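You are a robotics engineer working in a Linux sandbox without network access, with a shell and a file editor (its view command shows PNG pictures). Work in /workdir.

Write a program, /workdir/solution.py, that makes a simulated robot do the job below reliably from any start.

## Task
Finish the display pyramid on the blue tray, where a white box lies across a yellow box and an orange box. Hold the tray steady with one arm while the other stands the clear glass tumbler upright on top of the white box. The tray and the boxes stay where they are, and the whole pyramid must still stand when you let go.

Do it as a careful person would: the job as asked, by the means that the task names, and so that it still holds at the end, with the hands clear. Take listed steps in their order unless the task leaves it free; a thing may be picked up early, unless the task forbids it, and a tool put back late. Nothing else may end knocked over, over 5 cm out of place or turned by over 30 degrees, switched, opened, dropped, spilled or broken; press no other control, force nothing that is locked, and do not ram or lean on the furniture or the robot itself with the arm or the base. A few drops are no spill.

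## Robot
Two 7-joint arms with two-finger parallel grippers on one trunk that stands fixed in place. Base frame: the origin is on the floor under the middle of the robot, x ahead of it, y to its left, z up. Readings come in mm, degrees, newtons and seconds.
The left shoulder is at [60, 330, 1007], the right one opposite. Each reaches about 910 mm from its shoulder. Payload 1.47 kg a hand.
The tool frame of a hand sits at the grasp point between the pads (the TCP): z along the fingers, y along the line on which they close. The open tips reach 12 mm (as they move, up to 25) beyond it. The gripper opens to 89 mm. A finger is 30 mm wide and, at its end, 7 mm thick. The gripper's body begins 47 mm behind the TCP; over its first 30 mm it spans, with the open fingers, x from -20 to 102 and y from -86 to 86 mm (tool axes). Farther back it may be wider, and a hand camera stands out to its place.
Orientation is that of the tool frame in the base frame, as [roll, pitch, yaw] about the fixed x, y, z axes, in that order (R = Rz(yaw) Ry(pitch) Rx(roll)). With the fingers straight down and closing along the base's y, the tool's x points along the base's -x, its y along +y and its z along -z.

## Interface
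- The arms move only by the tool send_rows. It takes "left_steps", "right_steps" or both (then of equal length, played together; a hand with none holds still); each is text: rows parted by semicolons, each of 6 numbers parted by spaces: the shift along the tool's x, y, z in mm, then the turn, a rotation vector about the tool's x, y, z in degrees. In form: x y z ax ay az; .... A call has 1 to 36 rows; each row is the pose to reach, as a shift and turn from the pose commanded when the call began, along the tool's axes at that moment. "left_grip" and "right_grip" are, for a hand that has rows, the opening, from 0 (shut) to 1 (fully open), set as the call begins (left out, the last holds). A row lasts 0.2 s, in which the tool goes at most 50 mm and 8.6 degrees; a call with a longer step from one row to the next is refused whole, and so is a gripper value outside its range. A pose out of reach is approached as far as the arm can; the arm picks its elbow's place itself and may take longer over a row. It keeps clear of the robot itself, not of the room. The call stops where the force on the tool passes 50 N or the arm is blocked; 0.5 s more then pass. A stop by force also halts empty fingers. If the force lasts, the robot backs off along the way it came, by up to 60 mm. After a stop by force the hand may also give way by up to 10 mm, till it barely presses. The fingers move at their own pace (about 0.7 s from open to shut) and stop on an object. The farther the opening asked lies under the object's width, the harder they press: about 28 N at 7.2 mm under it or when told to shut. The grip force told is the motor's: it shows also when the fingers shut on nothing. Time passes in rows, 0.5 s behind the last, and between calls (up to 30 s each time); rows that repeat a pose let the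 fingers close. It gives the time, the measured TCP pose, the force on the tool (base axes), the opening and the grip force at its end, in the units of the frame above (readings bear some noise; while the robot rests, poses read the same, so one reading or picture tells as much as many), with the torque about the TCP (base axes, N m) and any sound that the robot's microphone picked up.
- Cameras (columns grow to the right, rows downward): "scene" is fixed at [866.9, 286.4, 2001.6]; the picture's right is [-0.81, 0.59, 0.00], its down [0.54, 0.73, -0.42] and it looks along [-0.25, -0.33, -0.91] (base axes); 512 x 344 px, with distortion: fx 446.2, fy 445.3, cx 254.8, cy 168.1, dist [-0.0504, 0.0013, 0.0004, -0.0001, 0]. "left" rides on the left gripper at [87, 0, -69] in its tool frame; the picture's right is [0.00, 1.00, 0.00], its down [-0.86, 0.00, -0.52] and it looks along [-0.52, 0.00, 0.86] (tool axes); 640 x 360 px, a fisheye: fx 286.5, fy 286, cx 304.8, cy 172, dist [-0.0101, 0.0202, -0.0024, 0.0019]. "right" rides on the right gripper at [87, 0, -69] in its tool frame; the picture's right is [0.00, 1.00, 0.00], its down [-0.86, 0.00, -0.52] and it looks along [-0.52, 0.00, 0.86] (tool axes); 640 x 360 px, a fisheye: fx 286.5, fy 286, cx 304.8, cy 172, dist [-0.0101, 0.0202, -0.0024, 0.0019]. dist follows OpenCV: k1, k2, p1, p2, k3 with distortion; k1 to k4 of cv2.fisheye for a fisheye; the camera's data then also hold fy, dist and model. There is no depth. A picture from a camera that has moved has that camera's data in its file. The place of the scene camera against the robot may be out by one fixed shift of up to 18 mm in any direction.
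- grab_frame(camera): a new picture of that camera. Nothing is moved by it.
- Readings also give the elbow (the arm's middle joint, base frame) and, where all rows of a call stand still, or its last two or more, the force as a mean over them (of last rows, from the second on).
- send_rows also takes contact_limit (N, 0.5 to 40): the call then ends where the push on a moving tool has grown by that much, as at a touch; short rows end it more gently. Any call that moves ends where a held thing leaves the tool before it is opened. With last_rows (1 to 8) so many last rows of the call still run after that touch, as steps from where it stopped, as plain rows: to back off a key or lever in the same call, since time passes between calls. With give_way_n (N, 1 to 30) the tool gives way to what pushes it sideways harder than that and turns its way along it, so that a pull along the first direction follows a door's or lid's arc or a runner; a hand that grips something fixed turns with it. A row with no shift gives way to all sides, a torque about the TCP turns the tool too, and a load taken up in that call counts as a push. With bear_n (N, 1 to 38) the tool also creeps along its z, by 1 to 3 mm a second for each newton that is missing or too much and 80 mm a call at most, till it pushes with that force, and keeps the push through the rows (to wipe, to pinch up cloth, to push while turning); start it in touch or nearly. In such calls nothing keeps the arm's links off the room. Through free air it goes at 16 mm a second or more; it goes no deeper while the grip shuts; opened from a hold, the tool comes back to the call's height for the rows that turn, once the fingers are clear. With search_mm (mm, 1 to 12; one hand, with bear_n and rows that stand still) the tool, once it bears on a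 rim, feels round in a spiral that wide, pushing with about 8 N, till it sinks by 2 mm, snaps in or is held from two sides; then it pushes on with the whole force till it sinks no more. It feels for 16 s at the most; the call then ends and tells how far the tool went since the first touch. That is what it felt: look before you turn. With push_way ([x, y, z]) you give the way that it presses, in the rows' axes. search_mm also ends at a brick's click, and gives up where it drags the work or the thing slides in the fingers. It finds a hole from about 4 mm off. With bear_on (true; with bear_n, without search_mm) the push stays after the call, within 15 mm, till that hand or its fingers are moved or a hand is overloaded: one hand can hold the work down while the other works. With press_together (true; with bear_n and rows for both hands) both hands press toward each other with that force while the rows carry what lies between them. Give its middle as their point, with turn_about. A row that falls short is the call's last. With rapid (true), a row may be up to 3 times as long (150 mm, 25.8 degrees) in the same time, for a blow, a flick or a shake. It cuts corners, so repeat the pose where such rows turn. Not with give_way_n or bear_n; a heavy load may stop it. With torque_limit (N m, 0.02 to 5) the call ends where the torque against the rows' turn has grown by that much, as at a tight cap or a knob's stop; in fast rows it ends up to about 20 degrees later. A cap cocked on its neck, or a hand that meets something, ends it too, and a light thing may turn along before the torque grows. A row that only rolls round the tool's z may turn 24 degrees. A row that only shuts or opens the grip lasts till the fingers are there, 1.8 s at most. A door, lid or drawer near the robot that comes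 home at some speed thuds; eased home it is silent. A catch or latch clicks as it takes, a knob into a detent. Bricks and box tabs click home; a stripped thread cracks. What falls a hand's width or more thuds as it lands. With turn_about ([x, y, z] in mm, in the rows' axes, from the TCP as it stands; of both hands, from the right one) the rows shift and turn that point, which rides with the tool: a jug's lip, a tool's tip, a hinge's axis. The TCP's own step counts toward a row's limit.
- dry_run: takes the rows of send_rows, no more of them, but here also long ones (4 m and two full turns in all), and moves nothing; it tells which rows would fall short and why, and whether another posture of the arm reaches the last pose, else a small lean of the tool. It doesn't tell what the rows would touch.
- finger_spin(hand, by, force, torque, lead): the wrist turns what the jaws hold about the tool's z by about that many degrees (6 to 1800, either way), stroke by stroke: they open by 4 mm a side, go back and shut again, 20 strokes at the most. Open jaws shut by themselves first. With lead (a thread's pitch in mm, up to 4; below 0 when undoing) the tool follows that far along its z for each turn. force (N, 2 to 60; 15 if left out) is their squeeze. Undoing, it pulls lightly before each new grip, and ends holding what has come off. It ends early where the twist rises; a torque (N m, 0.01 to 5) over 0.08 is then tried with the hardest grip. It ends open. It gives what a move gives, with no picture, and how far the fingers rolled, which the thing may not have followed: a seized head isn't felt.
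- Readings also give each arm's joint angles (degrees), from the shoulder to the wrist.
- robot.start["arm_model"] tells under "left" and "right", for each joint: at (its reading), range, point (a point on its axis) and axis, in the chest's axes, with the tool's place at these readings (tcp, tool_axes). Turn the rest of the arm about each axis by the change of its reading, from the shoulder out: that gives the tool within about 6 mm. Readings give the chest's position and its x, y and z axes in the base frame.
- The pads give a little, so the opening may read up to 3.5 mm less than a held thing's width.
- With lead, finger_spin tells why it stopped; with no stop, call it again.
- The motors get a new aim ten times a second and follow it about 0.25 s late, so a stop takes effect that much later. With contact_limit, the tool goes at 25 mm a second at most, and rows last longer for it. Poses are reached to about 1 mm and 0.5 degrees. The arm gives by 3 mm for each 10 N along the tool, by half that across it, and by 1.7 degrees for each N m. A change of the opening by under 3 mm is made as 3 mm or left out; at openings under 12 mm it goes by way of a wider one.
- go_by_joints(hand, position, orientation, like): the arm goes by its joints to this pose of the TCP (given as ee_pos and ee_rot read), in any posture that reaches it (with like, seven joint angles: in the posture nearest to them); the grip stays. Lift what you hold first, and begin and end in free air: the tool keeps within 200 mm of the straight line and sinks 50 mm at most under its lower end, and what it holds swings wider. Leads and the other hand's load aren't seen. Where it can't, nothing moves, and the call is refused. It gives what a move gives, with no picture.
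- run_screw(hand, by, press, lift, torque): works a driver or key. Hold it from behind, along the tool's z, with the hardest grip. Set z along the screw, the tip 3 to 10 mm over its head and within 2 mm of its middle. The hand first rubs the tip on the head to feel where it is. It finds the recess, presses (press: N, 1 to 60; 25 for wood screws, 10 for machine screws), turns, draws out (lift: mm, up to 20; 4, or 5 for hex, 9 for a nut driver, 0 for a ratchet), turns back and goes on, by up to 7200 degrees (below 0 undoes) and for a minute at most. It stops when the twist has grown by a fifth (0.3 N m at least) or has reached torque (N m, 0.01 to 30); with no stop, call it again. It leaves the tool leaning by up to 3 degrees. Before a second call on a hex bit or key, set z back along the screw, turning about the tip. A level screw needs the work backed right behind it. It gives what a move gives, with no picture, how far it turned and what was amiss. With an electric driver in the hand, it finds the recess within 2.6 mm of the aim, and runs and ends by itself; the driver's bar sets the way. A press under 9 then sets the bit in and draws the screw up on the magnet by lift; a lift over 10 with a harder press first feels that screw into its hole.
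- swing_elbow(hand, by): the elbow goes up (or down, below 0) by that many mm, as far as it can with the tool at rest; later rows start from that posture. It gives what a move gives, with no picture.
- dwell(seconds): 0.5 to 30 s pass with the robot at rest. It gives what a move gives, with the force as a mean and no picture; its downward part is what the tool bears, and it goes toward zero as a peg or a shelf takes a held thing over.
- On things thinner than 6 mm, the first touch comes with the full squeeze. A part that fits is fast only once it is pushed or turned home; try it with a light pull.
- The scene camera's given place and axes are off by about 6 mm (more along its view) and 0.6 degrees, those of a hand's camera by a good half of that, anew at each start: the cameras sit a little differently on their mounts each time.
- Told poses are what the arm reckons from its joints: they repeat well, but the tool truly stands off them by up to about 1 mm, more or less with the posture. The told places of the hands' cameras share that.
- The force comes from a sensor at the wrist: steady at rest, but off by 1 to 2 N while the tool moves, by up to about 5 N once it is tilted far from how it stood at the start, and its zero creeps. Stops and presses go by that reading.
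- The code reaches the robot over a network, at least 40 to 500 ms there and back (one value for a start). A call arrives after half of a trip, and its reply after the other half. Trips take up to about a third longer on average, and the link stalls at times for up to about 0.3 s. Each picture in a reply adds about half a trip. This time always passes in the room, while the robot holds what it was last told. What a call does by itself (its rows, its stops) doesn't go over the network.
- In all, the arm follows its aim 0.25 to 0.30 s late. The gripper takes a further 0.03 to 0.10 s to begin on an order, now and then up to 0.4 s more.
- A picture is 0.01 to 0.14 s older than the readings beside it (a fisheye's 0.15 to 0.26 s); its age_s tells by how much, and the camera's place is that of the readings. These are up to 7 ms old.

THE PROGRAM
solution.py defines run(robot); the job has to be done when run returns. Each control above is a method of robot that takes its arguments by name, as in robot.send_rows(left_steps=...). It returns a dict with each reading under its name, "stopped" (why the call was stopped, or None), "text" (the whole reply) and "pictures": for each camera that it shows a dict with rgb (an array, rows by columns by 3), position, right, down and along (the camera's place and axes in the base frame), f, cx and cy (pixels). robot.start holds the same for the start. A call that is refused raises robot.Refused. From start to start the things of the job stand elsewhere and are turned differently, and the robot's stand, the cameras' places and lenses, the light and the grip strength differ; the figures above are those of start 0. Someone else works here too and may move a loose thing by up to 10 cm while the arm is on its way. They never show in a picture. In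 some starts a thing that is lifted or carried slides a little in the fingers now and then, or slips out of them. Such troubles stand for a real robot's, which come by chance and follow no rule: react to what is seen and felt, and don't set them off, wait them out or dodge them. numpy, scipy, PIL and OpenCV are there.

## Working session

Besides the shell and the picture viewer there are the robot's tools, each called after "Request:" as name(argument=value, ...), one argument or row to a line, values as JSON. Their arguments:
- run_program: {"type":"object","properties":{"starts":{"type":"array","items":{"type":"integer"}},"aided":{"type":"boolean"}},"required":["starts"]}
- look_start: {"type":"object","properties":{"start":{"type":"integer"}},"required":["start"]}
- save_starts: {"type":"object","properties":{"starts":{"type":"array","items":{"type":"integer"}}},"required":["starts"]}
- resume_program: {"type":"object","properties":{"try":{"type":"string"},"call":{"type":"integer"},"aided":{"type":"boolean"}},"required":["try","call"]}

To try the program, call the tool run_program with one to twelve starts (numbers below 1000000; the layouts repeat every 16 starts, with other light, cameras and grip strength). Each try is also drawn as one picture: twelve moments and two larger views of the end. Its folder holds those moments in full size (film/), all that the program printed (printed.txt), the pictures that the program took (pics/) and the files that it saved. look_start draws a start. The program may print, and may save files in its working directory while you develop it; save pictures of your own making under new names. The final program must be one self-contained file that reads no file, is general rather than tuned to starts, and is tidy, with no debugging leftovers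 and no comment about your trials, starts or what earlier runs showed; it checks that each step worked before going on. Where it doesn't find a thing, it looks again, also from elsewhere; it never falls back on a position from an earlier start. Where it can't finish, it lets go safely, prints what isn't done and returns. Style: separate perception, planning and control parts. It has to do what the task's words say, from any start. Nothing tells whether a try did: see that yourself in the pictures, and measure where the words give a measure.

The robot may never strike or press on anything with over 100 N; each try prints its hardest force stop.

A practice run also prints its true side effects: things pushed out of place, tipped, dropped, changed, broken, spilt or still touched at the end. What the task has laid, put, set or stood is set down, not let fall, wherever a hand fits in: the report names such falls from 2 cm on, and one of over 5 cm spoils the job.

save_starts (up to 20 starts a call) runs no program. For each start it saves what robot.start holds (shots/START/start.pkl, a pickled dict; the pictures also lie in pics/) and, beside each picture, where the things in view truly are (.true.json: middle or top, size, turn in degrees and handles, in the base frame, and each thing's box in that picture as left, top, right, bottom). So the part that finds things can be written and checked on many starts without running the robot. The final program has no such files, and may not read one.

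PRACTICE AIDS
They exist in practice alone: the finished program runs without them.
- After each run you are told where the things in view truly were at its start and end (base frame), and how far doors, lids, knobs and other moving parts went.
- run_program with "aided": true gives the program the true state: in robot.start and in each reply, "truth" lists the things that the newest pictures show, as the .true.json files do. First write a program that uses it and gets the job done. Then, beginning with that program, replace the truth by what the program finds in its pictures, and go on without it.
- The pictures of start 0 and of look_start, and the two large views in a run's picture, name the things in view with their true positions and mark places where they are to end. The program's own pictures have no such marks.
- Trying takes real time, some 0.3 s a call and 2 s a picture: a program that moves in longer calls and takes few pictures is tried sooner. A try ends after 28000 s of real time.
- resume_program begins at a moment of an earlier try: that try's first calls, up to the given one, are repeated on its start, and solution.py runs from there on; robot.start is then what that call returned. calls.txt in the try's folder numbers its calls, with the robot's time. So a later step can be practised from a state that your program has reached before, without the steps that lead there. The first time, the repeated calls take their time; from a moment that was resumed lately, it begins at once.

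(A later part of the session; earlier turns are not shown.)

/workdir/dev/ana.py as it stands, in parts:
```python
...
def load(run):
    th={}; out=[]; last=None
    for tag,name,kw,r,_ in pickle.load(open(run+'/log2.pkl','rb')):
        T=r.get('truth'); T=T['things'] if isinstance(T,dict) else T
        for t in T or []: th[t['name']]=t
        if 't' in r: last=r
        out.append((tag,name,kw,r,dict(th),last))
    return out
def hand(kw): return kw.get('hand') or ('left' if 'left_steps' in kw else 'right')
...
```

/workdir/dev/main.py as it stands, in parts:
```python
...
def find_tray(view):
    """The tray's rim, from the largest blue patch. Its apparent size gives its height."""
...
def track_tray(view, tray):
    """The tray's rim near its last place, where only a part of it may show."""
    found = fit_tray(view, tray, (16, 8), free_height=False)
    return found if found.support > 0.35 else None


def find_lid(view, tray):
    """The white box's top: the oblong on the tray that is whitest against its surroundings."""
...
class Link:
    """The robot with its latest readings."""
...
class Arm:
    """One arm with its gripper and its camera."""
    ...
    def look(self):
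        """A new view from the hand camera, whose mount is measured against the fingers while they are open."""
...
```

View /workdir/runs/010_start1/film.png

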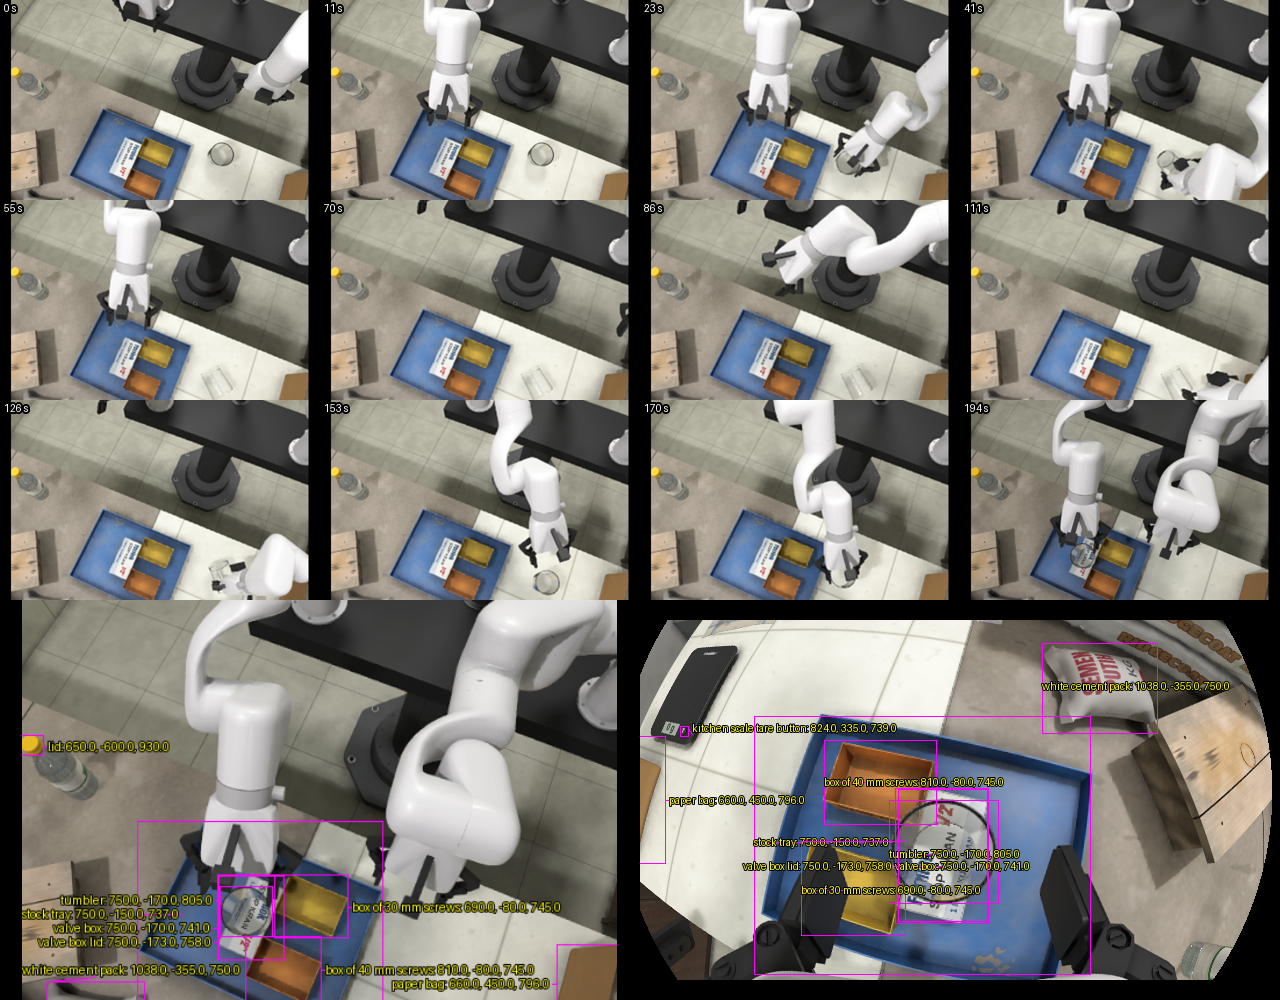

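```bash
cd /workdir && python3 - <<'EOF'
import sys; sys.path.insert(0,'dev')
from ana import *
L=load('runs/010_start6'); print(L[0][3]['arm_model']['left']['range'])
for run,a,b in (('010_start6',40,75),('010_start0',48,80),('010_start0',165,192)):
    L=load('runs/'+run); print(run)
    for i,(tag,name,kw,r,th,last) in enumerate(L):
        if 't' not in r or not a<=i<=b: continue
        h=hand(kw)
        print(' ',i,tag[-28:],h[0],r[h+'_ee_pos'],np.round(r[h+'_joint angles']).astype(int),'F',r[h+'_force'],'T',th['tumbler']['centre'],th['tumbler']['tilt'],'box',th['valve box']['centre'][:2],th['stock tray']['centre'][:2],(r['stopped'] or '')[17:50])
EOF
```

```text
[[-175.0, 175.0], [-116.0, 118.0], [-175.0, 175.0], [-3.0, 181.0], [-175.0, 175.0], [-95.0, 178.0], [-175.0, 175.0]]
010_start6
  40 pick_up/move r [540.8, 126.8, 792.3] [ 47  40  -6 116  -9 -22  10] F [-0.1, 0.0, 0.5] T [542.0, 127.0, 766.0] 0 box [700.0, -170.0] [700.0, -150.0] 
  42 k_up/close_on_glass/set_grip r [540.8, 126.6, 792.5] [ 47  40  -6 117  -9 -22  10] F [0.1, -0.8, 0.6] T [542.0, 127.0, 766.0] 0 box [700.0, -170.0] [700.0, -150.0] 
  44 pick_up/carry/move r [541.0, 126.2, 812.5] [ 46  37  -5 118 -10 -20  10] F [0.4, -0.1, -2.7] T [542.0, 127.0, 786.0] 0 box [700.0, -170.0] [700.0, -150.0] 
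  47 carry_over_box/carry/move r [561.6, 87.5, 813.7] [ 44  36  -6 120  -9 -21  10] F [-0.1, 0.8, -2.4] T [563.0, 88.0, 787.0] 0 box [700.0, -170.0] [700.0, -150.0] 
  50 carry_over_box/carry/move r [561.8, 86.9, 862.2] [ 42  28  -5 121 -10 -15  10] F [-0.1, 0.3, -2.7] T [563.0, 88.0, 836.0] 0 box [700.0, -170.0] [700.0, -150.0] 
  53 carry_over_box/carry/move r [698.8, -169.8, 861.6] [ 16  29  -5 120 -12 -14  12] F [0.1, -0.1, -2.3] T [700.0, -170.0, 835.0] 0 box [700.0, -170.0] [700.0, -150.0] 
  56 ox/hover_over_box/carry/move r [699.3, -169.7, 845.9] [ 17  32  -5 119 -12 -16  12] F [-0.1, -0.3, -2.4] T [700.0, -169.0, 819.0] 0 box [700.0, -170.0] [700.0, -150.0] 
  58 hold_tray/move l [762.2, 30.4, 890.0] [ 12  51  23  64 -38  48  45] F [-0.2, -0.2, 0.1] T [700.0, -169.0, 820.0] 0 box [700.0, -170.0] [700.0, -150.0] 
  60 hold_tray/move l [784.4, 28.7, 799.2] [ 14  64  20  56 -40  44  45] F [-0.2, -0.3, 0.1] T [700.0, -169.0, 820.0] 0 box [700.0, -170.0] [700.0, -150.0] 
  61 hold_tray/move l [785.7, 28.9, 759.0] [ 15  69  18  54 -40  40  46] F [-0.3, 0.0, 0.0] T [700.0, -169.0, 820.0] 0 box [700.0, -170.0] [700.0, -150.0] 
  62 hold_tray/set_grip l [785.7, 28.9, 759.2] [ 15  69  18  54 -40  40  46] F [-0.2, 0.1, 0.9] T [700.0, -169.0, 820.0] 0 box [700.0, -170.0] [700.0, -150.0] 
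  65 ox/hover_over_box/carry/move r [699.4, -160.7, 846.7] [ 17  32  -5 119 -12 -16  12] F [-0.2, 0.4, -2.7] T [701.0, -161.0, 820.0] 0 box [700.0, -170.0] [700.0, -150.0] 
  67 d_on_box/lower_onto/set_down r [700.0, -161.1, 831.2] [ 17  34  -5 118 -12 -18  12] F [-0.4, 0.2, -2.0] T [701.0, -161.0, 805.0] 0 box [700.0, -170.0] [700.0, -150.0] (right hand): the force on the to
  68 d_on_box/lower_onto/set_down r [700.3, -161.2, 831.2] [ 17  34  -5 118 -12 -18  12] F [0.3, 0.1, -0.5] T [701.0, -161.0, 805.0] 0 box [700.0, -170.0] [700.0, -150.0] 
  70 tand_on_box/release/set_grip r [700.3, -161.2, 831.2] [ 17  34  -5 118 -12 -18  12] F [-0.3, 0.2, 0.6] T [701.0, -161.0, 805.0] 0 box [700.0, -170.0] [700.0, -150.0] 
  71 stand_on_box/release/move r [653.1, -173.0, 885.8] [ 18  20  -6 130 -12 -15  12] F [-0.4, -0.1, 0.3] T [701.0, -161.0, 805.0] 0 box [700.0, -170.0] [700.0, -150.0] 
  72 stand_on_box/move r [628.9, -180.0, 945.8] [  9   8   3 135 -14  -7  12] F [0.0, 0.4, 0.6] T [701.0, -161.0, 805.0] 0 box [700.0, -170.0] [700.0, -150.0] 
  73 let_go_of_tray/set_grip l [785.6, 28.9, 759.2] [ 15  69  18  54 -40  40  46] F [-0.4, 0.0, -0.1] T [701.0, -161.0, 805.0] 0 box [700.0, -170.0] [700.0, -150.0] 
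  74 let_go_of_tray/move l [785.3, 29.1, 818.8] [ 15  62  20  56 -38  45  44] F [-0.2, -0.4, -0.2] T [701.0, -161.0, 805.0] 0 box [700.0, -170.0] [700.0, -150.0] 
  75 go_of_tray/park/rise_to/move l [785.2, 29.5, 950.7] [ 16  56  21  45 -33  60  37] F [-0.2, -0.4, -0.2] T [701.0, -161.0, 805.0] 0 box [700.0, -170.0] [700.0, -150.0] 
010_start0
  49 ocate_glass/search_with/move l [418.6, 176.0, 1021.5] [ 13 -46  15 165  29  17 -20] F [-0.3, 0.2, 1.0] T [637.0, 92.0, 758.0] 87 box [750.0, -220.0] [750.0, -200.0] 
  51 ocate_glass/search_with/move l [730.5, 247.5, 1019.8] [ -2  15   9 111  -9  10   7] F [-0.2, 0.4, 0.7] T [637.0, 92.0, 758.0] 87 box [750.0, -220.0] [750.0, -200.0] 
  53 ocate_glass/search_with/move l [736.1, 71.5, 1021.5] [ 10  24  11  98 -14  14  10] F [-0.5, 0.1, 0.7] T [637.0, 92.0, 758.0] 87 box [750.0, -220.0] [750.0, -200.0] 
  55 lass_up/approach_fallen/move l [563.6, 125.3, 950.1] [  5   0  18 144   4  -9  -3] F [-0.5, 0.3, 0.7] T [637.0, 92.0, 758.0] 87 box [750.0, -220.0] [750.0, -200.0] 
  56 lass_up/approach_fallen/move l [562.9, 124.0, 950.4] [  0  16  25 101  -8  65 -64] F [0.1, 0.2, -0.5] T [637.0, 92.0, 758.0] 87 box [750.0, -220.0] [750.0, -200.0] 
  57 lass_up/approach_fallen/move l [612.1, 85.8, 922.8] [   2   21   30  104  -34   48 -112] F [-0.1, 0.3, 0.3] T [637.0, 92.0, 758.0] 87 box [750.0, -220.0] [750.0, -200.0] 
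  58 lass_up/approach_fallen/move l [613.5, 85.8, 852.1] [   4   28   26  107  -42   40 -105] F [-0.2, 0.0, 0.3] T [637.0, 92.0, 758.0] 87 box [750.0, -220.0] [750.0, -200.0] 
  60 rch_with/stand_glass_up/move l [609.5, 85.8, 853.4] [   3   27   27  108  -41   40 -108] F [-0.2, 0.1, 0.2] T [637.0, 92.0, 758.0] 87 box [750.0, -220.0] [750.0, -200.0] 
  61 rch_with/stand_glass_up/move l [609.3, 85.3, 762.3] [  8  37  20 107 -51  32 -98] F [0.0, 0.3, 0.3] T [637.0, 92.0, 758.0] 87 box [750.0, -220.0] [750.0, -200.0] 
  62 s_up/close_on_glass/set_grip l [609.2, 85.2, 762.2] [  8  37  20 107 -51  32 -97] F [-0.6, 0.7, 0.3] T [637.0, 93.0, 758.0] 87 box [750.0, -220.0] [750.0, -200.0] 
  63 rch_with/stand_glass_up/move l [610.3, 85.0, 784.7] [   6   34   22  108  -49   33 -100] F [-0.1, -0.6, 3.4] T [625.0, 87.0, 757.0] 87 box [750.0, -220.0] [750.0, -200.0] 
  64 rch_with/stand_glass_up/move l [610.3, 84.8, 784.7] [  7  34  21 108 -49  33 -99] F [-0.4, -0.6, 7.6] T [625.0, 87.0, 757.0] 87 box [750.0, -220.0] [750.0, -200.0] 
  65 rch_with/stand_glass_up/move l [607.8, 86.7, 794.5] [  2  40  27  95 -25  51 -95] F [-0.3, -0.1, -2.0] T [613.0, 90.0, 765.0] 74 box [750.0, -220.0] [750.0, -200.0] 
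  66 t_go/put_glass_down/set_down l [608.0, 87.1, 793.5] [  2  40  27  95 -26  51 -95] F [0.2, 0.1, -2.4] T [613.0, 90.0, 764.0] 75 box [750.0, -220.0] [750.0, -200.0] (left hand): the force on the too
  67 t_go/put_glass_down/set_down l [608.2, 86.6, 793.9] [  2  40  27  95 -26  51 -95] F [-0.2, 0.1, -0.8] T [614.0, 90.0, 764.0] 75 box [750.0, -220.0] [750.0, -200.0] 
  68 t_go/put_glass_down/set_down l [608.1, 86.6, 793.9] [  2  40  27  95 -26  51 -95] F [0.3, -0.1, -0.2] T [614.0, 90.0, 764.0] 75 box [750.0, -220.0] [750.0, -200.0] 
  69 t_go/put_glass_down/set_down l [608.0, 86.4, 793.4] [  3  40  27  95 -26  51 -95] F [-0.8, -0.2, 1.6] T [613.0, 90.0, 764.0] 75 box [750.0, -220.0] [750.0, -200.0] 
  70 t_go/put_glass_down/set_down l [608.0, 86.4, 793.3] [  3  40  27  95 -26  51 -95] F [-0.8, -0.5, 1.8] T [613.0, 90.0, 764.0] 75 box [750.0, -220.0] [750.0, -200.0] 
  71 t_go/put_glass_down/set_down l [608.1, 87.4, 788.3] [  3  40  27  95 -26  50 -95] F [-0.6, -0.2, -0.4] T [614.0, 91.0, 761.0] 81 box [750.0, -220.0] [750.0, -200.0] (left hand): the force on the too
  72 t_go/put_glass_down/set_down l [608.1, 87.3, 788.3] [  3  40  27  95 -26  50 -95] F [-0.4, 0.1, -0.3] T [614.0, 91.0, 761.0] 81 box [750.0, -220.0] [750.0, -200.0] 
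  73 t_go/put_glass_down/set_down l [608.1, 87.3, 788.2] [  3  40  27  95 -26  50 -95] F [-0.3, 0.2, -0.3] T [614.0, 91.0, 761.0] 81 box [750.0, -220.0] [750.0, -200.0] 
  74 t_go/put_glass_down/set_down l [607.9, 87.1, 788.0] [  3  40  27  95 -26  50 -95] F [-0.9, 0.1, 1.8] T [614.0, 91.0, 761.0] 81 box [750.0, -220.0] [750.0, -200.0] 
  75 t_go/put_glass_down/set_down l [607.9, 87.1, 788.0] [  3  40  27  95 -26  50 -95] F [-0.9, -0.2, 2.0] T [614.0, 91.0, 760.0] 81 box [750.0, -220.0] [750.0, -200.0] 
  76 t_go/put_glass_down/set_down l [607.8, 87.2, 782.5] [  3  41  26  95 -26  49 -95] F [0.1, -0.6, 0.2] T [615.0, 92.0, 757.0] 87 box [750.0, -220.0] [750.0, -200.0] (left hand): the force on the too
  77 t_go/put_glass_down/set_down l [607.8, 87.1, 782.5] [  3  41  26  95 -26  50 -95] F [-0.1, 0.2, 0.2] T [615.0, 92.0, 757.0] 87 box [750.0, -220.0] [750.0, -200.0] 
  78 free_hands/let_go/set_grip l [607.9, 87.3, 781.5] [  3  41  26  95 -26  49 -95] F [-0.3, 0.1, -0.2] T [612.0, 95.0, 758.0] 87 box [750.0, -220.0] [750.0, -200.0] 
  79 free_hands/let_go l [622.4, 100.8, 842.3] [  0  37  28  91 -23  57 -99] F [-0.1, 0.3, -0.2] T [612.0, 95.0, 758.0] 87 box [750.0, -220.0] [750.0, -200.0] 
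  80 free_hands/let_go l [622.5, 101.2, 950.6] [   0   30   31   83  -19   71 -102] F [-0.1, 0.2, 0.1] T [612.0, 95.0, 758.0] 87 box [750.0, -220.0] [750.0, -200.0] 
010_start0
  167 carry_over_box/carry/move r [747.4, -220.0, 864.0] [  9  34   1 111   2 -10  -2] F [0.1, -0.3, -3.7] T [752.0, -219.0, 837.0] 1 box [750.0, -220.0] [750.0, -200.0] 
  170 ox/hover_over_box/carry/move r [748.2, -220.0, 848.2] [  9  36   1 110   2 -12  -2] F [0.1, -0.1, -3.8] T [752.0, -219.0, 821.0] 1 box [750.0, -220.0] [750.0, -200.0] 
  172 hold_tray/move l [638.2, -23.3, 888.5] [  8  37  35  91 -50  46  66] F [-1.0, 0.7, 0.0] T [752.0, -219.0, 821.0] 1 box [750.0, -220.0] [750.0, -200.0] 
  174 hold_tray/move l [664.5, -24.3, 799.5] [ 11  49  30  86 -58  40  70] F [-0.9, 0.8, 0.1] T [752.0, -219.0, 821.0] 1 box [750.0, -220.0] [750.0, -200.0] 
  175 hold_tray/move l [664.1, -23.9, 760.1] [ 12  53  27  85 -60  36  73] F [-0.8, 0.8, 0.2] T [752.0, -219.0, 821.0] 1 box [750.0, -220.0] [750.0, -200.0] 
  176 hold_tray/set_grip l [664.0, -23.6, 759.9] [ 12  53  27  85 -60  37  73] F [-1.0, 1.5, 0.1] T [752.0, -219.0, 821.0] 1 box [753.0, -227.0] [751.0, -202.0] 
  179 ox/hover_over_box/carry/move r [750.5, -227.2, 847.8] [  9  36   0 110   2 -12  -2] F [0.1, -0.4, -3.9] T [755.0, -226.0, 821.0] 1 box [753.0, -228.0] [751.0, -203.0] 
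  181 d_on_box/lower_onto/set_down r [751.6, -227.2, 832.0] [  8  39   0 109   2 -13  -2] F [0.4, 0.2, -2.6] T [756.0, -226.0, 805.0] 1 box [754.0, -228.0] [751.0, -203.0]  (right hand): the force on the t
  183 tand_on_box/release/set_grip r [751.6, -227.3, 832.0] [  8  39   0 109   2 -13  -2] F [0.1, -0.3, -1.1] T [756.0, -227.0, 805.0] 0 box [754.0, -228.0] [751.0, -203.0] 
  184 stand_on_box/release/move r [703.8, -234.2, 886.7] [  8  25   0 122   2 -12  -2] F [0.0, -0.3, -0.9] T [756.0, -227.0, 805.0] 0 box [754.0, -228.0] [751.0, -203.0] 
  185 stand_on_box/move r [679.0, -237.9, 947.1] [ 10  13  -1 127   2  -5  -2] F [0.0, -0.2, -0.9] T [756.0, -227.0, 805.0] 0 box [754.0, -228.0] [751.0, -203.0] 
  186 let_go_of_tray/set_grip l [663.9, -23.8, 759.9] [ 12  53  27  85 -60  37  73] F [-0.7, 0.6, 0.2] T [756.0, -227.0, 805.0] 0 box [754.0, -228.0] [751.0, -203.0] 
  187 let_go_of_tray/move l [663.7, -23.4, 820.3] [ 10  46  30  86 -55  41  68] F [-1.0, 0.7, 0.1] T [756.0, -227.0, 805.0] 0 box [754.0, -228.0] [751.0, -203.0] 
  188 go_of_tray/park/rise_to/move l [663.4, -23.3, 950.2] [  7  37  37  81 -46  54  58] F [-0.8, 0.8, 0.2] T [756.0, -227.0, 805.0] 0 box [754.0, -228.0] [751.0, -203.0] 
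  189 let_go_of_tray/park/move l [389.2, 419.3, 1070.7] [-19 -48   3 148   3  56  -2] F [-0.6, 0.8, 0.1] T [756.0, -227.0, 805.0] 0 box [754.0, -228.0] [751.0, -203.0] 
  191 check_pyramid/move r [658.4, -240.8, 1039.7] [ 11   0  -3 126   0   9   0] F [0.2, -0.2, -1.3] T [756.0, -227.0, 805.0] 0 box [754.0, -228.0] [751.0, -203.0] 
```

```bash
cd /workdir && cat > dev/t9.py <<'EOF'
import sys; sys.path.insert(0,'/workdir/dev')
from ana import *
import main as M
from main import *
for run in sorted(sum((glob.glob(f'/workdir/runs/{n}_*') for n in sys.argv[1:]),[])):
    L=load(run)
    class R: start=L[0][3]
    link=M.Link(R); arms={n:M.Arm(link,n) for n in('left','right')}
    out=[]; tray=None; prev=None
    for i,(tag,name,kw,r,th,last) in enumerate(L):
        if name=='grab_frame' and kw['camera']!='scene' and ('survey' in tag or 'follow_tray' in tag):
            c=kw['camera']; pic=r['pictures'][c]; link.readings=last; link.picture=lambda n,pic=pic:pic
            v=arms[c].look(); T=np.array(th['valve box']['centre'])
            if 'survey' in tag:
                tray=find_tray(v); lid=find_lid(v,tray); out=[f'S {lid.centre[0]-T[0]:.0f},{lid.centre[1]-T[1]:.0f} {lid.support:.2f}']
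            else:
                t2=track_tray(v,tray); lid=find_lid(v,t2); out.append(f'{lid.centre[0]-T[0]:.0f},{lid.centre[1]-T[1]:.0f} {lid.support:.2f}')
        if tag.endswith('hold_tray/set_grip'):
            out.append(f"[pinch {r['left_ee_pos'][0]:.0f} err {r['left_ee_pos'][1]-(prev['stock tray']['centre'][1]+178.5):+.1f} box {np.array(th['valve box']['centre'][:2])-prev['valve box']['centre'][:2]} tray {th['stock tray']['centre'][1]-prev['stock tray']['centre'][1]:.0f}]")
        prev=th
    print(run[-11:],' | '.join(out))
EOF
python3 dev/t9.py 006 007 008 010
```

```text
/006_start1 S 0,-1 0.97 | 1,-1 0.66 | 1,-1 0.68 | [pinch 666 err -1.6 box [ 0. -1.] tray -1] | 1,-1 0.69
006_start11 S 1,0 1.00 | 2,0 0.42 | 2,0 0.42 | [pinch 666 err -0.4 box [ 0. -2.] tray -1] | 2,0 0.47
006_start13 S 2,1 0.93 | 3,-0 0.60 | 3,-0 0.61 | [pinch 668 err +0.4 box [0. 0.] tray 0] | 3,-0 0.62
006_start14 S 2,1 1.00 | 2,0 0.80 | 2,0 0.80 | [pinch 788 err +0.4 box [0. 0.] tray 0] | 2,0 0.78
006_start15 S -1,-0 0.98 | 0,0 0.73 | 1,0 0.72 | [pinch 716 err -0.6 box [ 0. -1.] tray -1] | 0,1 0.72
006_start24 S -0,0 0.98 | 1,-1 0.63 | 2,-1 0.60 | [pinch 714 err -0.5 box [0. 0.] tray 0] | 2,-1 0.61
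006_start28 S -1,-0 1.00 | 0,-1 0.68 | 1,-1 0.62 | [pinch 663 err -1.5 box [0. 0.] tray 0] | 1,-1 0.60
/006_start3 S 1,2 0.99 | 2,1 0.64 | 2,1 0.68 | [pinch 665 err +0.6 box [0. 0.] tray 1] | 2,2 0.63
/006_start4 S -1,2 1.00 | 0,1 0.60 | 0,1 0.57 | [pinch 665 err +1.5 box [0. 0.] tray 1] | 0,1 0.65
/006_start5 S 1,2 0.91 | 2,1 0.70 | 2,1 0.68 | [pinch 666 err +0.3 box [0. 0.] tray 0] | 2,1 0.70
/006_start6 S 1,1 1.00 | 2,0 0.66 | 2,0 0.72 | [pinch 785 err +0.3 box [0. 0.] tray 0] | 2,0 0.73
/006_start9 S 2,-1 1.00 | 3,-1 0.63 | 3,-1 0.68 | [pinch 667 err -1.7 box [0. 0.] tray -1] | 3,-1 0.62
007_start12 S 1,0 0.95 | 2,-0 0.62 | 2,-1 0.47 | 4,-0 0.55 | [pinch 667 err +0.4 box [0. 0.] tray 0] | 2,-1 0.52
007_start16 S 0,1 1.00 | 1,0 0.65 | 1,-0 0.43 | 1,-0 0.38 | [pinch 666 err +0.8 box [0. 0.] tray 0] | 1,-0 0.44
007_start17 S 0,3 1.00 | 1,2 0.60 | 1,2 0.42 | 1,2 0.45 | [pinch 666 err +1.8 box [0. 0.] tray 2] | 1,2 0.51
007_start18 S 2,1 0.95 | 2,-0 0.71 | 2,0 0.62 | 2,0 0.58 | [pinch 668 err +0.7 box [0. 0.] tray 1] | 2,1 0.65
007_start19 S 1,2 0.96 | 1,1 0.66 | 1,1 0.53 | 1,1 0.51 | [pinch 665 err +1.6 box [0. 0.] tray 1] | 1,1 0.51
007_start20 S -1,-2 0.95 | 0,-1 0.66 | 1,-1 0.48 | -4,-1 0.43 | [pinch 665 err -2.4 box [ 0. -2.] tray -2] | 1,-0 0.52
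007_start21 S 2,-1 0.88 | 3,-1 0.68 | 3,-1 0.57 | 3,-1 0.54 | [pinch 668 err -1.6 box [ 2. -5.] tray -1] | 2,-0 0.56
007_start22 S 0,1 0.98
007_start23 S 1,2 0.97 | 2,0 0.66 | 2,1 0.62 | 2,1 0.65 | [pinch 786 err +1.9 box [0. 0.] tray 1] | 2,1 0.59
007_start25 S 1,1 0.99 | 2,0 0.60 | 1,-0 0.48 | 1,-0 0.54 | [pinch 665 err +0.5 box [0. 0.] tray 0] | 2,-0 0.57
007_start26 S -1,0 1.00 | 1,-0 0.50 | -0,-0 0.42 | -0,0 0.47 | [pinch 785 err -0.5 box [0. 0.] tray -1] | -0,-0 0.42
/007_start8 S -1,1 0.97 | -0,1 0.75 | -0,1 0.58 | -0,1 0.61 | [pinch 714 err +0.7 box [0. 0.] tray 1] | -0,1 0.62
008_start12 S 1,0 0.94 | 1,1 0.65 | 2,-0 0.60 | 2,-0 0.57 | [pinch 667 err +0.5 box [0. 0.] tray 0] | 2,-0 0.62
008_start22 S 0,1 0.99
/008_start8 S -1,1 0.98 | 0,1 0.56 | 1,0 0.49 | 1,1 0.55 | [pinch 715 err +1.0 box [0. 0.] tray 0] | 1,1 0.54
/010_start0 S 2,1 0.89 | 2,0 0.74 | 2,0 0.68 | 2,-0 0.65 | [pinch 664 err -2.1 box [ 3. -7.] tray -2] | 3,0 0.71
/010_start1 S 0,-1 0.99 | 1,-1 0.64 | -3,-1 0.50
010_start10 S 1,1 0.99 | 2,0 0.69 | 4,1 0.57 | 4,1 0.56 | [pinch 788 err +0.9 box [0. 0.] tray 0] | 4,1 0.61
010_start14 S 1,1 1.00 | 2,0 0.79 | 2,0 0.56 | 3,0 0.57 | [pinch 787 err +0.9 box [0. 0.] tray 1] | 3,0 0.55
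010_start15 S -1,-0 0.98 | 1,-0 0.56 | 6,11 0.24
/010_start2 S -1,-1 1.00
/010_start6 S 1,1 0.99 | 2,-0 0.65 | 1,10 0.31 | 1,10 0.33 | [pinch 786 err +0.4 box [0. 0.] tray 0] | 1,10 0.34
/010_start7 S 1,1 1.00 | 2,0 0.61 | 2,0 0.55 | 2,0 0.56 | [pinch 787 err +0.0 box [0. 0.] tray 0] | 2,0 0.58
```

```bash
cd /workdir && wc -l dev/main.py && sed -n 1,420p dev/main.py
```

```text
1010 dev/main.py
"""Stands the glass tumbler on the white box while the other hand holds the blue tray.

The hand nearer to the white box (the placer) takes the glass, with its fingers leaning forward and
its camera above, and brings it over the box. The other hand (the holder) pinches the tray's wall
and keeps hold of it until the glass stands free. Lengths are in mm, forces in N.
"""
from dataclasses import dataclass, replace
from itertools import product

import cv2
import numpy as np
from scipy.ndimage import gaussian_filter1d, map_coordinates
from scipy.optimize import least_squares
from scipy.spatial.transform import Rotation

UP = np.array([0.0, 0.0, 1.0])

# Sizes of the things; heights count from the counter.
TRAY_SIZE = np.array([360.0, 270.0])
TRAY_HEIGHT = 35.0
TRAY_WALL = 3.0
LID_SIZE = np.array([135.0, 68.0])
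LID_HEIGHT = 39.0
OPEN_BOX_HEIGHT = 48.0
GLASS_HEIGHT = 92.0
RIM_RADIUS = 38.0
FOOT_RADIUS = 34.0
GLASS_WEIGHT = 2.7
GLASS_TAPER = np.radians(3.7)
GLASS_LINES = ((92.0, 38.5), (11.0, 32.0), (0.0, 33.0))  # height and radius of its rim, inner floor and foot

# Sizes of the robot.
FINGER_HALF_WIDTH = 15.0
FINGER_TIP = 12.0
FINGER_FACES = (0.7, 7.8)  # inner and outer face, beyond half the opening
TOOL_LENGTH = 247.0
WRIST_OFFSET = 76.0
WRIST_REACH = 649.0
HAND_CORNERS = np.array([(x, side * y, z) for side in (-1, 1) for x, y, z in (
    (-15, 53, 12), (15, 53, 12), (-20, 86, -47), (20, 86, -47), (102, 40, -47), (102, 40, -77))], float)

# How the job is done.
GLASS_LEAN = 45.0
TRAY_LEAN = 25.0
RIGHTING_LEAN = 66.0
GRASP_DEPTH = 20.0
GRASP_SETBACK = 2.0
TOLERATED_SLIDE = 9.0
GLASS_GRIP = 0.75
TRAY_OPENING = 0.35
CARRY_CLEARANCE = 20.0
ATTEMPTS = 12


class Trouble(Exception):
    """A step did not work; the message says what was seen or felt."""


def level(angle):
    """The level unit vector at this angle from the base's x axis."""
    return np.array([np.cos(angle), np.sin(angle), 0.0])


def bearing(vector):
    return np.arctan2(vector[1], vector[0])


def gap(a, b):
    """Level distance between two points."""
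    return float(np.hypot(a[0] - b[0], a[1] - b[1]))


def at_z(point, height):
    return np.array([point[0], point[1], height])


# ---------------------------------------------------------------------------
# Perception
# ---------------------------------------------------------------------------

class View:
    """A picture with its camera model."""

    def __init__(self, picture, mount_error=(0.0, 0.0, 0.0)):
        self.rgb = np.asarray(picture["rgb"], np.float32)
        self.axes = np.array([picture[k] for k in ("right", "down", "along")], float)
        self.eye = np.array(picture["position"], float) + np.asarray(mount_error) @ self.axes
        self.focal = np.array([picture["f"], picture.get("fy", picture["f"])], float)
        self.centre = np.array([picture["cx"], picture["cy"]], float)
        self.fisheye = picture.get("model") == "fisheye"
        self.dist = np.array(picture.get("dist", np.zeros(5)), float)
        self.log_grey = np.log((self.rgb.mean(axis=2) + self.rgb.max(axis=2)) / 2 + 20.0)

    def project(self, points):
        """Pixels of base-frame points; far outside the picture for those out of view."""
        local = (points - self.eye) @ self.axes.T
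        radius = np.hypot(local[..., 0], local[..., 1]) + 1e-9
        angle = np.arctan2(radius, local[..., 2])
        if self.fisheye:
            bent = angle * np.polyval([*self.dist[3::-1], 1.0], angle ** 2)
        else:
            slope = np.tan(np.minimum(angle, 1.0))
            bent = slope * np.polyval([*self.dist[[4, 1, 0]], 1.0], slope ** 2)
        pixels = local[..., :2] * (bent / radius)[..., None] * self.focal + self.centre
        return np.where((angle < 1.1)[..., None], pixels, -1e3)

    def rays(self, pixels):
        """Directions in the base frame of the rays through these pixels."""
        matrix = np.array([[self.focal[0], 0, self.centre[0]], [0, self.focal[1], self.centre[1]], [0, 0, 1]])
        undistort = cv2.fisheye.undistortPoints if self.fisheye else cv2.undistortPoints
        flat = undistort(np.asarray(pixels, float).reshape(-1, 1, 2), matrix, self.dist).reshape(-1, 2)
        return np.c_[flat, np.ones(len(flat))] @ self.axes

    def at_height(self, points, height):
        """Where the lines of sight through these points meet a level plane."""
        rays = points - self.eye
        return self.eye + rays * np.asarray((height - self.eye[2]) / rays[..., 2])[..., None]

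    def pixel_size(self, point):
        return np.linalg.norm(point - self.eye) / self.focal[0]

    def sample(self, image, points):
        """Values of a one-channel image at base-frame points, NaN out of view."""
        pixels = self.project(points)
        return map_coordinates(image, [pixels[..., 1], pixels[..., 0]], order=1, cval=np.nan)

    def blueness(self):
        """High on the tray, in light and in shade."""
        red, _, blue = np.moveaxis(cv2.GaussianBlur(self.rgb, (0, 0), 0.7), 2, 0)
        return (blue - red) / (blue + red + 30.0)

    def blue_excess(self):
        """Like blueness, but linear in the colour, so that blur leaves an edge where it is."""
        red, blue = self.rgb[..., 0], self.rgb[..., 2]
        return (blue * np.median((red + 20) / (blue + 20)) - red) / np.percentile(blue, 80)

    def whiteness(self):
        """High where the picture is bright and colourless, whatever the camera's colour cast."""
        rgb = self.rgb + 20.0
        rgb = rgb * np.median(rgb.mean(axis=2, keepdims=True) / rgb, axis=(0, 1))
        return (2 * rgb.min(axis=2) - rgb.max(axis=2)) / np.percentile(rgb, 80)

    def dark_lines(self, blur):
        """High on thin dark lines, and zero on average in cluttered as in plain parts of the picture."""
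        grey = cv2.GaussianBlur(self.log_grey, (0, 0), 0.7)
        depth = cv2.morphologyEx(grey, cv2.MORPH_BLACKHAT, np.ones((7, 7), np.uint8))
        lines = depth / (depth + 0.15)
        return cv2.GaussianBlur(lines, (0, 0), blur) - cv2.GaussianBlur(lines, (0, 0), 4 * blur + 2)


@dataclass
class Rectangle:
    """A level rectangle (the tray's rim, the white box's lid) and the share of its outline that was seen."""
    centre: np.ndarray
    yaw: float
    size: np.ndarray
    support: float = 0.0

    def sides(self):
        """For each side its middle, its outward normal and its length."""
        for k in range(4):
            normal = level(self.yaw + k * np.pi / 2)
            yield self.centre + normal * self.size[k % 2] / 2, normal, self.size[1 - k % 2]

    def outside(self, points):
        """How far points lie beyond the outline, seen from above (below 0 within it)."""
        return np.max([(points - middle) @ normal for middle, normal, _ in self.sides()], axis=0)


@dataclass
class Ring:
    """A level circle of the glass and the share of it that shows as a dark line."""
    centre: np.ndarray
    support: float


@dataclass
class FallenGlass:
    """The glass on its side: the point of the counter under its middle, and the way from its foot to its rim."""
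    place: np.ndarray
    heading: float


def level_grid(centre, half_width, step):
    offsets = np.arange(-half_width, half_width + step / 2, step)
    x, y = np.meshgrid(offsets, offsets, indexing="ij")
    return centre + np.stack([x, y, np.zeros_like(x)], axis=-1)


def lattice(*counts):
    """All whole-numbered points from -count to count along each axis."""
    return np.stack(np.meshgrid(*(np.arange(-n, n + 1.0) for n in counts)), axis=-1).reshape(-1, len(counts))


def find_mount_error(pictures, tool_to_camera, opening):
    """How far a hand camera sits off its told place, in its own axes, from the outline of the open fingers."""
    view = View(dict(pictures[0], position=np.zeros(3), right=(1, 0, 0), down=(0, 1, 0), along=(0, 0, 1)))
    brightest = np.max([np.max(picture["rgb"], axis=2) for picture in pictures], axis=0).astype(np.float32)
    image = np.log(cv2.GaussianBlur(brightest, (0, 0), 0.7) + 20)
    inner, outer = opening / 2 + np.array(FINGER_FACES)
    half, tip = FINGER_HALF_WIDTH, FINGER_TIP
    edges = [((half, inner + 3, tip), (half, outer - 1, tip), (0, 0, 1)),
             ((half, outer, tip - 2), (half, outer, tip - 12), (0, 1, 0)),
             ((half - 4, inner, tip), (4 - half, inner, tip), (0, -1, 0)),
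             ((-half, inner, tip - 4), (-half, inner, tip - 22), (0, -1, 0))]
    points = np.vstack([np.linspace(a, b, 6) * (1, side, 1) for a, b, _ in edges for side in (-1, 1)])
    normals = np.vstack([np.tile(n, (6, 1)) * (1, side, 1) for _, _, n in edges for side in (-1, 1)])
    within, beyond = tool_to_camera(points - 0.6 * normals), tool_to_camera(points + 0.6 * normals)
    error = np.zeros(3)
    for step in (1.0, 0.2):
        trials = (error + step * lattice(10, 10, 12))[:, None]
        contrast = np.nan_to_num(view.sample(image, beyond - trials) - view.sample(image, within - trials))
        score = np.tanh(contrast / 0.7).mean(axis=1)
        error = trials[np.argmax(score), 0]
    return error if score.max() > 0.3 else None


def edge_points(view, evidence, line, normal, width, min_step):
    """Points within `width` of a line at which the evidence falls most steeply along the normal."""
    offsets = np.linspace(-width, width, 41)
    profiles = view.sample(evidence, line[:, None] + offsets[:, None] * normal)
    blur = max(2.0, 8 * view.pixel_size(line.mean(axis=0)) / width)
    fall = np.nan_to_num(-blur * gaussian_filter1d(profiles, blur, axis=1, order=1, mode="nearest"))
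    best = np.argmax(fall[:, 1:-1], axis=1) + 1
    before, peak, after = (fall[np.arange(len(line)), best + k] for k in (-1, 0, 1))
    between = np.clip(0.5 * (before - after) / np.minimum(before - 2 * peak + after, -1e-9), -1, 1)
    return (line + (offsets[best] + between * width / 20)[:, None] * normal)[peak > min_step]


def fit_rectangle(view, evidence, shape, widths, min_step, depth=0.0, free_height=False):
    """Pulls a rectangle onto the edges where the evidence falls off outwards.

    With depth it is the top of a block, whose outline is its lower edge on the sides that face the camera.
    """
    along = np.linspace(-0.45, 0.45, 30)[:, None]

    def moved(change):
        return replace(shape, centre=shape.centre + change[:3] * [1, 1, free_height], yaw=shape.yaw + change[3] / 100)

    def misfit(change, edges):
        trial = moved(change)
        return np.concatenate([(view.at_height(points, trial.centre[2] - drop) - middle) @ normal
                               for (middle, normal, _), (points, drop) in zip(trial.sides(), edges)] + [0.01 * change])

    for width in widths:
        edges = []
        for middle, normal, length in shape.sides():
            drop = depth if (view.eye - middle) @ normal > 0 else 0.0
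            line = middle - drop * UP + along * length * np.cross(UP, normal)
            edges.append((edge_points(view, evidence, line, normal, width, min_step), drop))
        fit = least_squares(misfit, np.zeros(4), loss="cauchy", f_scale=width / 6, args=(edges,))
        shape = replace(moved(fit.x), support=np.sum(np.abs(fit.fun[:-4]) < width / 2.5) / (4 * len(along)))
    return shape


def fit_tray(view, guess, widths, free_height):
    rough = fit_rectangle(view, view.blueness(), guess, widths, 0.02, TRAY_HEIGHT, free_height)
    fine = max(4.0, 3 * view.pixel_size(guess.centre))
    return fit_rectangle(view, view.blue_excess(), rough, (fine, fine), 0.01, TRAY_HEIGHT, free_height)


def find_tray(view):
    """The tray's rim, from the largest blue patch. Its apparent size gives its height."""
    evidence = view.blueness()
    mask = (evidence - np.median(evidence) > 0.17).astype(np.uint8)
    mask = cv2.morphologyEx(mask, cv2.MORPH_OPEN, np.ones((3, 3), np.uint8))
    patches = cv2.findContours(mask, cv2.RETR_EXTERNAL, cv2.CHAIN_APPROX_NONE)[0]
    if not patches:
        return None
    rays = view.rays(max(patches, key=cv2.contourArea))
    rays = rays[rays[:, 2] < -0.2]
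    if len(rays) < 100:
        return None
    middle, sides, turn = cv2.minAreaRect((1000 * rays[:, :2] / -rays[:, 2:]).astype(np.float32))
    scale = np.sqrt(np.prod(TRAY_SIZE) / max(np.prod(sides), 1.0))
    guess = Rectangle(view.eye + scale * np.array([*middle, -1000.0]),
                      np.radians(turn + (90 if sides[1] > sides[0] else 0)), TRAY_SIZE)
    tray = fit_tray(view, guess, (40, 20, 10), free_height=True)
    return tray if tray.support > 0.55 else None


def track_tray(view, tray):
    """The tray's rim near its last place, where only a part of it may show."""
    found = fit_tray(view, tray, (16, 8), free_height=False)
    return found if found.support > 0.35 else None


def find_lid(view, tray):
    """The white box's top: the oblong on the tray that is whitest against its surroundings."""
    evidence = view.whiteness()
    step = 2.0
    grid = level_grid(tray.centre + (LID_HEIGHT - TRAY_HEIGHT) * UP, 230, step)
    plan = view.sample(evidence, grid)
    known = np.isfinite(plan) & (tray.outside(grid) < -8)
    if not known.any():
        return None
    plan = np.where(known, np.clip(plan - np.median(plan[known]), 0, 0.7), 0).astype(np.float32)
    kernel_grid = level_grid(np.zeros(3), 90, step)
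    best_score, guess = 0.1, None
    for yaw in tray.yaw + np.radians(np.arange(0, 180, 6)):
        beyond = Rectangle(np.zeros(3), yaw, LID_SIZE).outside(kernel_grid)
        inner, band = beyond < 0, (beyond > 0) & (beyond < 12)
        score = cv2.filter2D(plan, -1, (inner / inner.sum() - band / band.sum()).astype(np.float32))
        if score.max() > best_score:
            best_score = score.max()
            guess = Rectangle(grid[np.unravel_index(np.argmax(score), score.shape)], yaw, LID_SIZE)
    return guess and fit_rectangle(view, evidence, guess, (6, 4, 3), 0.03)


SPOKES = np.array([level(angle) for angle in np.linspace(0, 2 * np.pi, 60, endpoint=False)])


def line_margin(view, centre):
    """Distance beside a dark line of the glass at which the picture is bright again."""
    return max(2.5, 2.2 * view.pixel_size(centre))


def fit_ring(view, guess, radius, margin, span=(3, 3, 4)):
    """Moves a level circle across and along the line of sight until it lies on a thin dark line."""
    image = cv2.GaussianBlur(view.log_grey, (0, 0), max(0.5, 0.2 * margin / view.pixel_size(guess)))
    sight = (guess - view.eye) / radius
    centre = guess
    for step, counts in ((margin / 3, span), (margin / 9, (3, 3, 3))):
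        trials = centre + step * lattice(*counts) @ np.array([(1, 0, 0), (0, 1, 0), sight / 2])
        inside, on, outside = (view.sample(image, trials[:, None] + SPOKES * (radius + k * margin)) for k in (-1, 0, 1))
        depth = np.nan_to_num(np.minimum(inside, outside) - on).clip(0)
        best = np.argmax((depth / (depth + 0.25)).mean(axis=1))
        centre = trials[best]
    return Ring(centre, float(np.mean(depth[best] > 0.05)))


def search_rim(view, around, reach):
    """The best match for the glass's rim within `reach` of a point and about at its height."""
    margin = line_margin(view, around)
    step = margin / 3
    border = int(np.ceil((RIM_RADIUS + margin) / step)) + 1
    grid = level_grid(around, reach + border * step, step)
    plan = cv2.GaussianBlur(view.sample(view.log_grey, grid).astype(np.float32), (0, 0), 0.7)
    size = len(plan) - 2 * border

    def shifted(offset):
        i, j = np.round(offset[:2] / step).astype(int) + border
        return plan[i:i + size, j:j + size]

    score = np.zeros((size, size), np.float32)
    for spoke in SPOKES:
        inside, on, outside = (shifted(spoke * (RIM_RADIUS + k * margin)) for k in (-1, 0, 1))
        score += np.clip(np.nan_to_num(np.minimum(inside, outside) - on), 0, 0.15)
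    rings = []
    for _ in range(3):
        i, j = np.unravel_index(np.argmax(score), score.shape)
        cv2.circle(score, (int(j), int(i)), int(15 / step), 0.0, -1)
        rings.append(fit_ring(view, grid[i + border, j + border], RIM_RADIUS, margin))
    return max(rings, key=lambda ring: ring.support)


def find_standing_glass(view, floor, reach):
    """The middle of the rim of the glass, standing upright within `reach` of a point and at its height."""
    expected = floor + GLASS_HEIGHT * UP
    ring = search_rim(view, expected, reach)
    tolerance = 2 + 0.035 * np.linalg.norm(ring.centre - view.eye)
    if ring.support < 0.6 or abs(ring.centre[2] - expected[2]) > tolerance:
        return None
    return view.at_height(ring.centre, expected[2])


def find_rim_in_hand(view, expected):
    """The middle of the rim of the glass between the fingers, where it may have slid down."""
    ring = fit_ring(view, expected - 8 * UP, RIM_RADIUS, line_margin(view, expected), span=(10, 10, 18))
    return ring.centre if ring.support > 0.4 else None


def fallen_outlines(places, headings):
    """Points on the dark lines of a glass that lies on its side, for each of several places and headings."""
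    upright = np.vstack([SPOKES[k::3] * radius + (height - GLASS_HEIGHT / 2) * UP
                         for k, (height, radius) in enumerate(GLASS_LINES)])
    ahead, across, up = Rotation.from_euler("y", np.pi / 2 - GLASS_TAPER).apply(upright).T
    cos, sin = np.cos(headings)[:, None], np.sin(headings)[:, None]
    offsets = np.broadcast_arrays(ahead * cos - across * sin, ahead * sin + across * cos, up + RIM_RADIUS - 1)
    return places[:, None] + np.stack(offsets, axis=-1)


def find_fallen_glass(views, guess, reach, tray):
    """The glass lying beside the tray within `reach` of a guess, where its lines match all views best."""
    trials = np.array([[*guess.place, guess.heading]])
    for step, counts, kept in ((8, (reach // 8, reach // 8, 0, 11), 150), (3, (1, 1, 0, 1), 20), (1, (1, 1, 0, 1), 1)):
        trials = (trials[:, None] + lattice(*counts) * [step, step, 0, np.radians(2 * step)]).reshape(-1, 4)
        trials = trials[tray.outside(trials[:, :3]) > FOOT_RADIUS - 5]
        if not len(trials):
            return None
        outlines = fallen_outlines(trials[:, :3], trials[:, 3])
        images = [view.dark_lines(max(0.5, step / 3 / view.pixel_size(guess.place))) for view in views]
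        score = np.mean([np.nan_to_num(view.sample(image, outlines)).mean(axis=1)
                         for view, image in zip(views, images)], axis=0)
        trials = trials[np.argsort(-score)[:kept]]
    return FallenGlass(trials[0, :3], trials[0, 3]) if score.max() > 0.05 else None


# ---------------------------------------------------------------------------
# Planning
# ---------------------------------------------------------------------------

def leaning(heading, lean, bank=0.0):
    """Tool axes with the fingers leaning from straight down towards a heading, where the camera is as well."""
    return Rotation.from_euler("ZXY", [heading, np.radians(180 + bank), np.radians(lean)]).as_matrix()


@dataclass
class Pose:
    position: np.ndarray
    rotation: np.ndarray

    def shifted(self, back=0.0, up=0.0):
        """The same pose, drawn back level against the tool's heading, and raised."""
        ahead = np.cross(UP, self.rotation[:, 1])
        return Pose(self.position - back * ahead + up * UP, self.rotation)

    def to_tool(self, point):
        return (point - self.position) @ self.rotation
```

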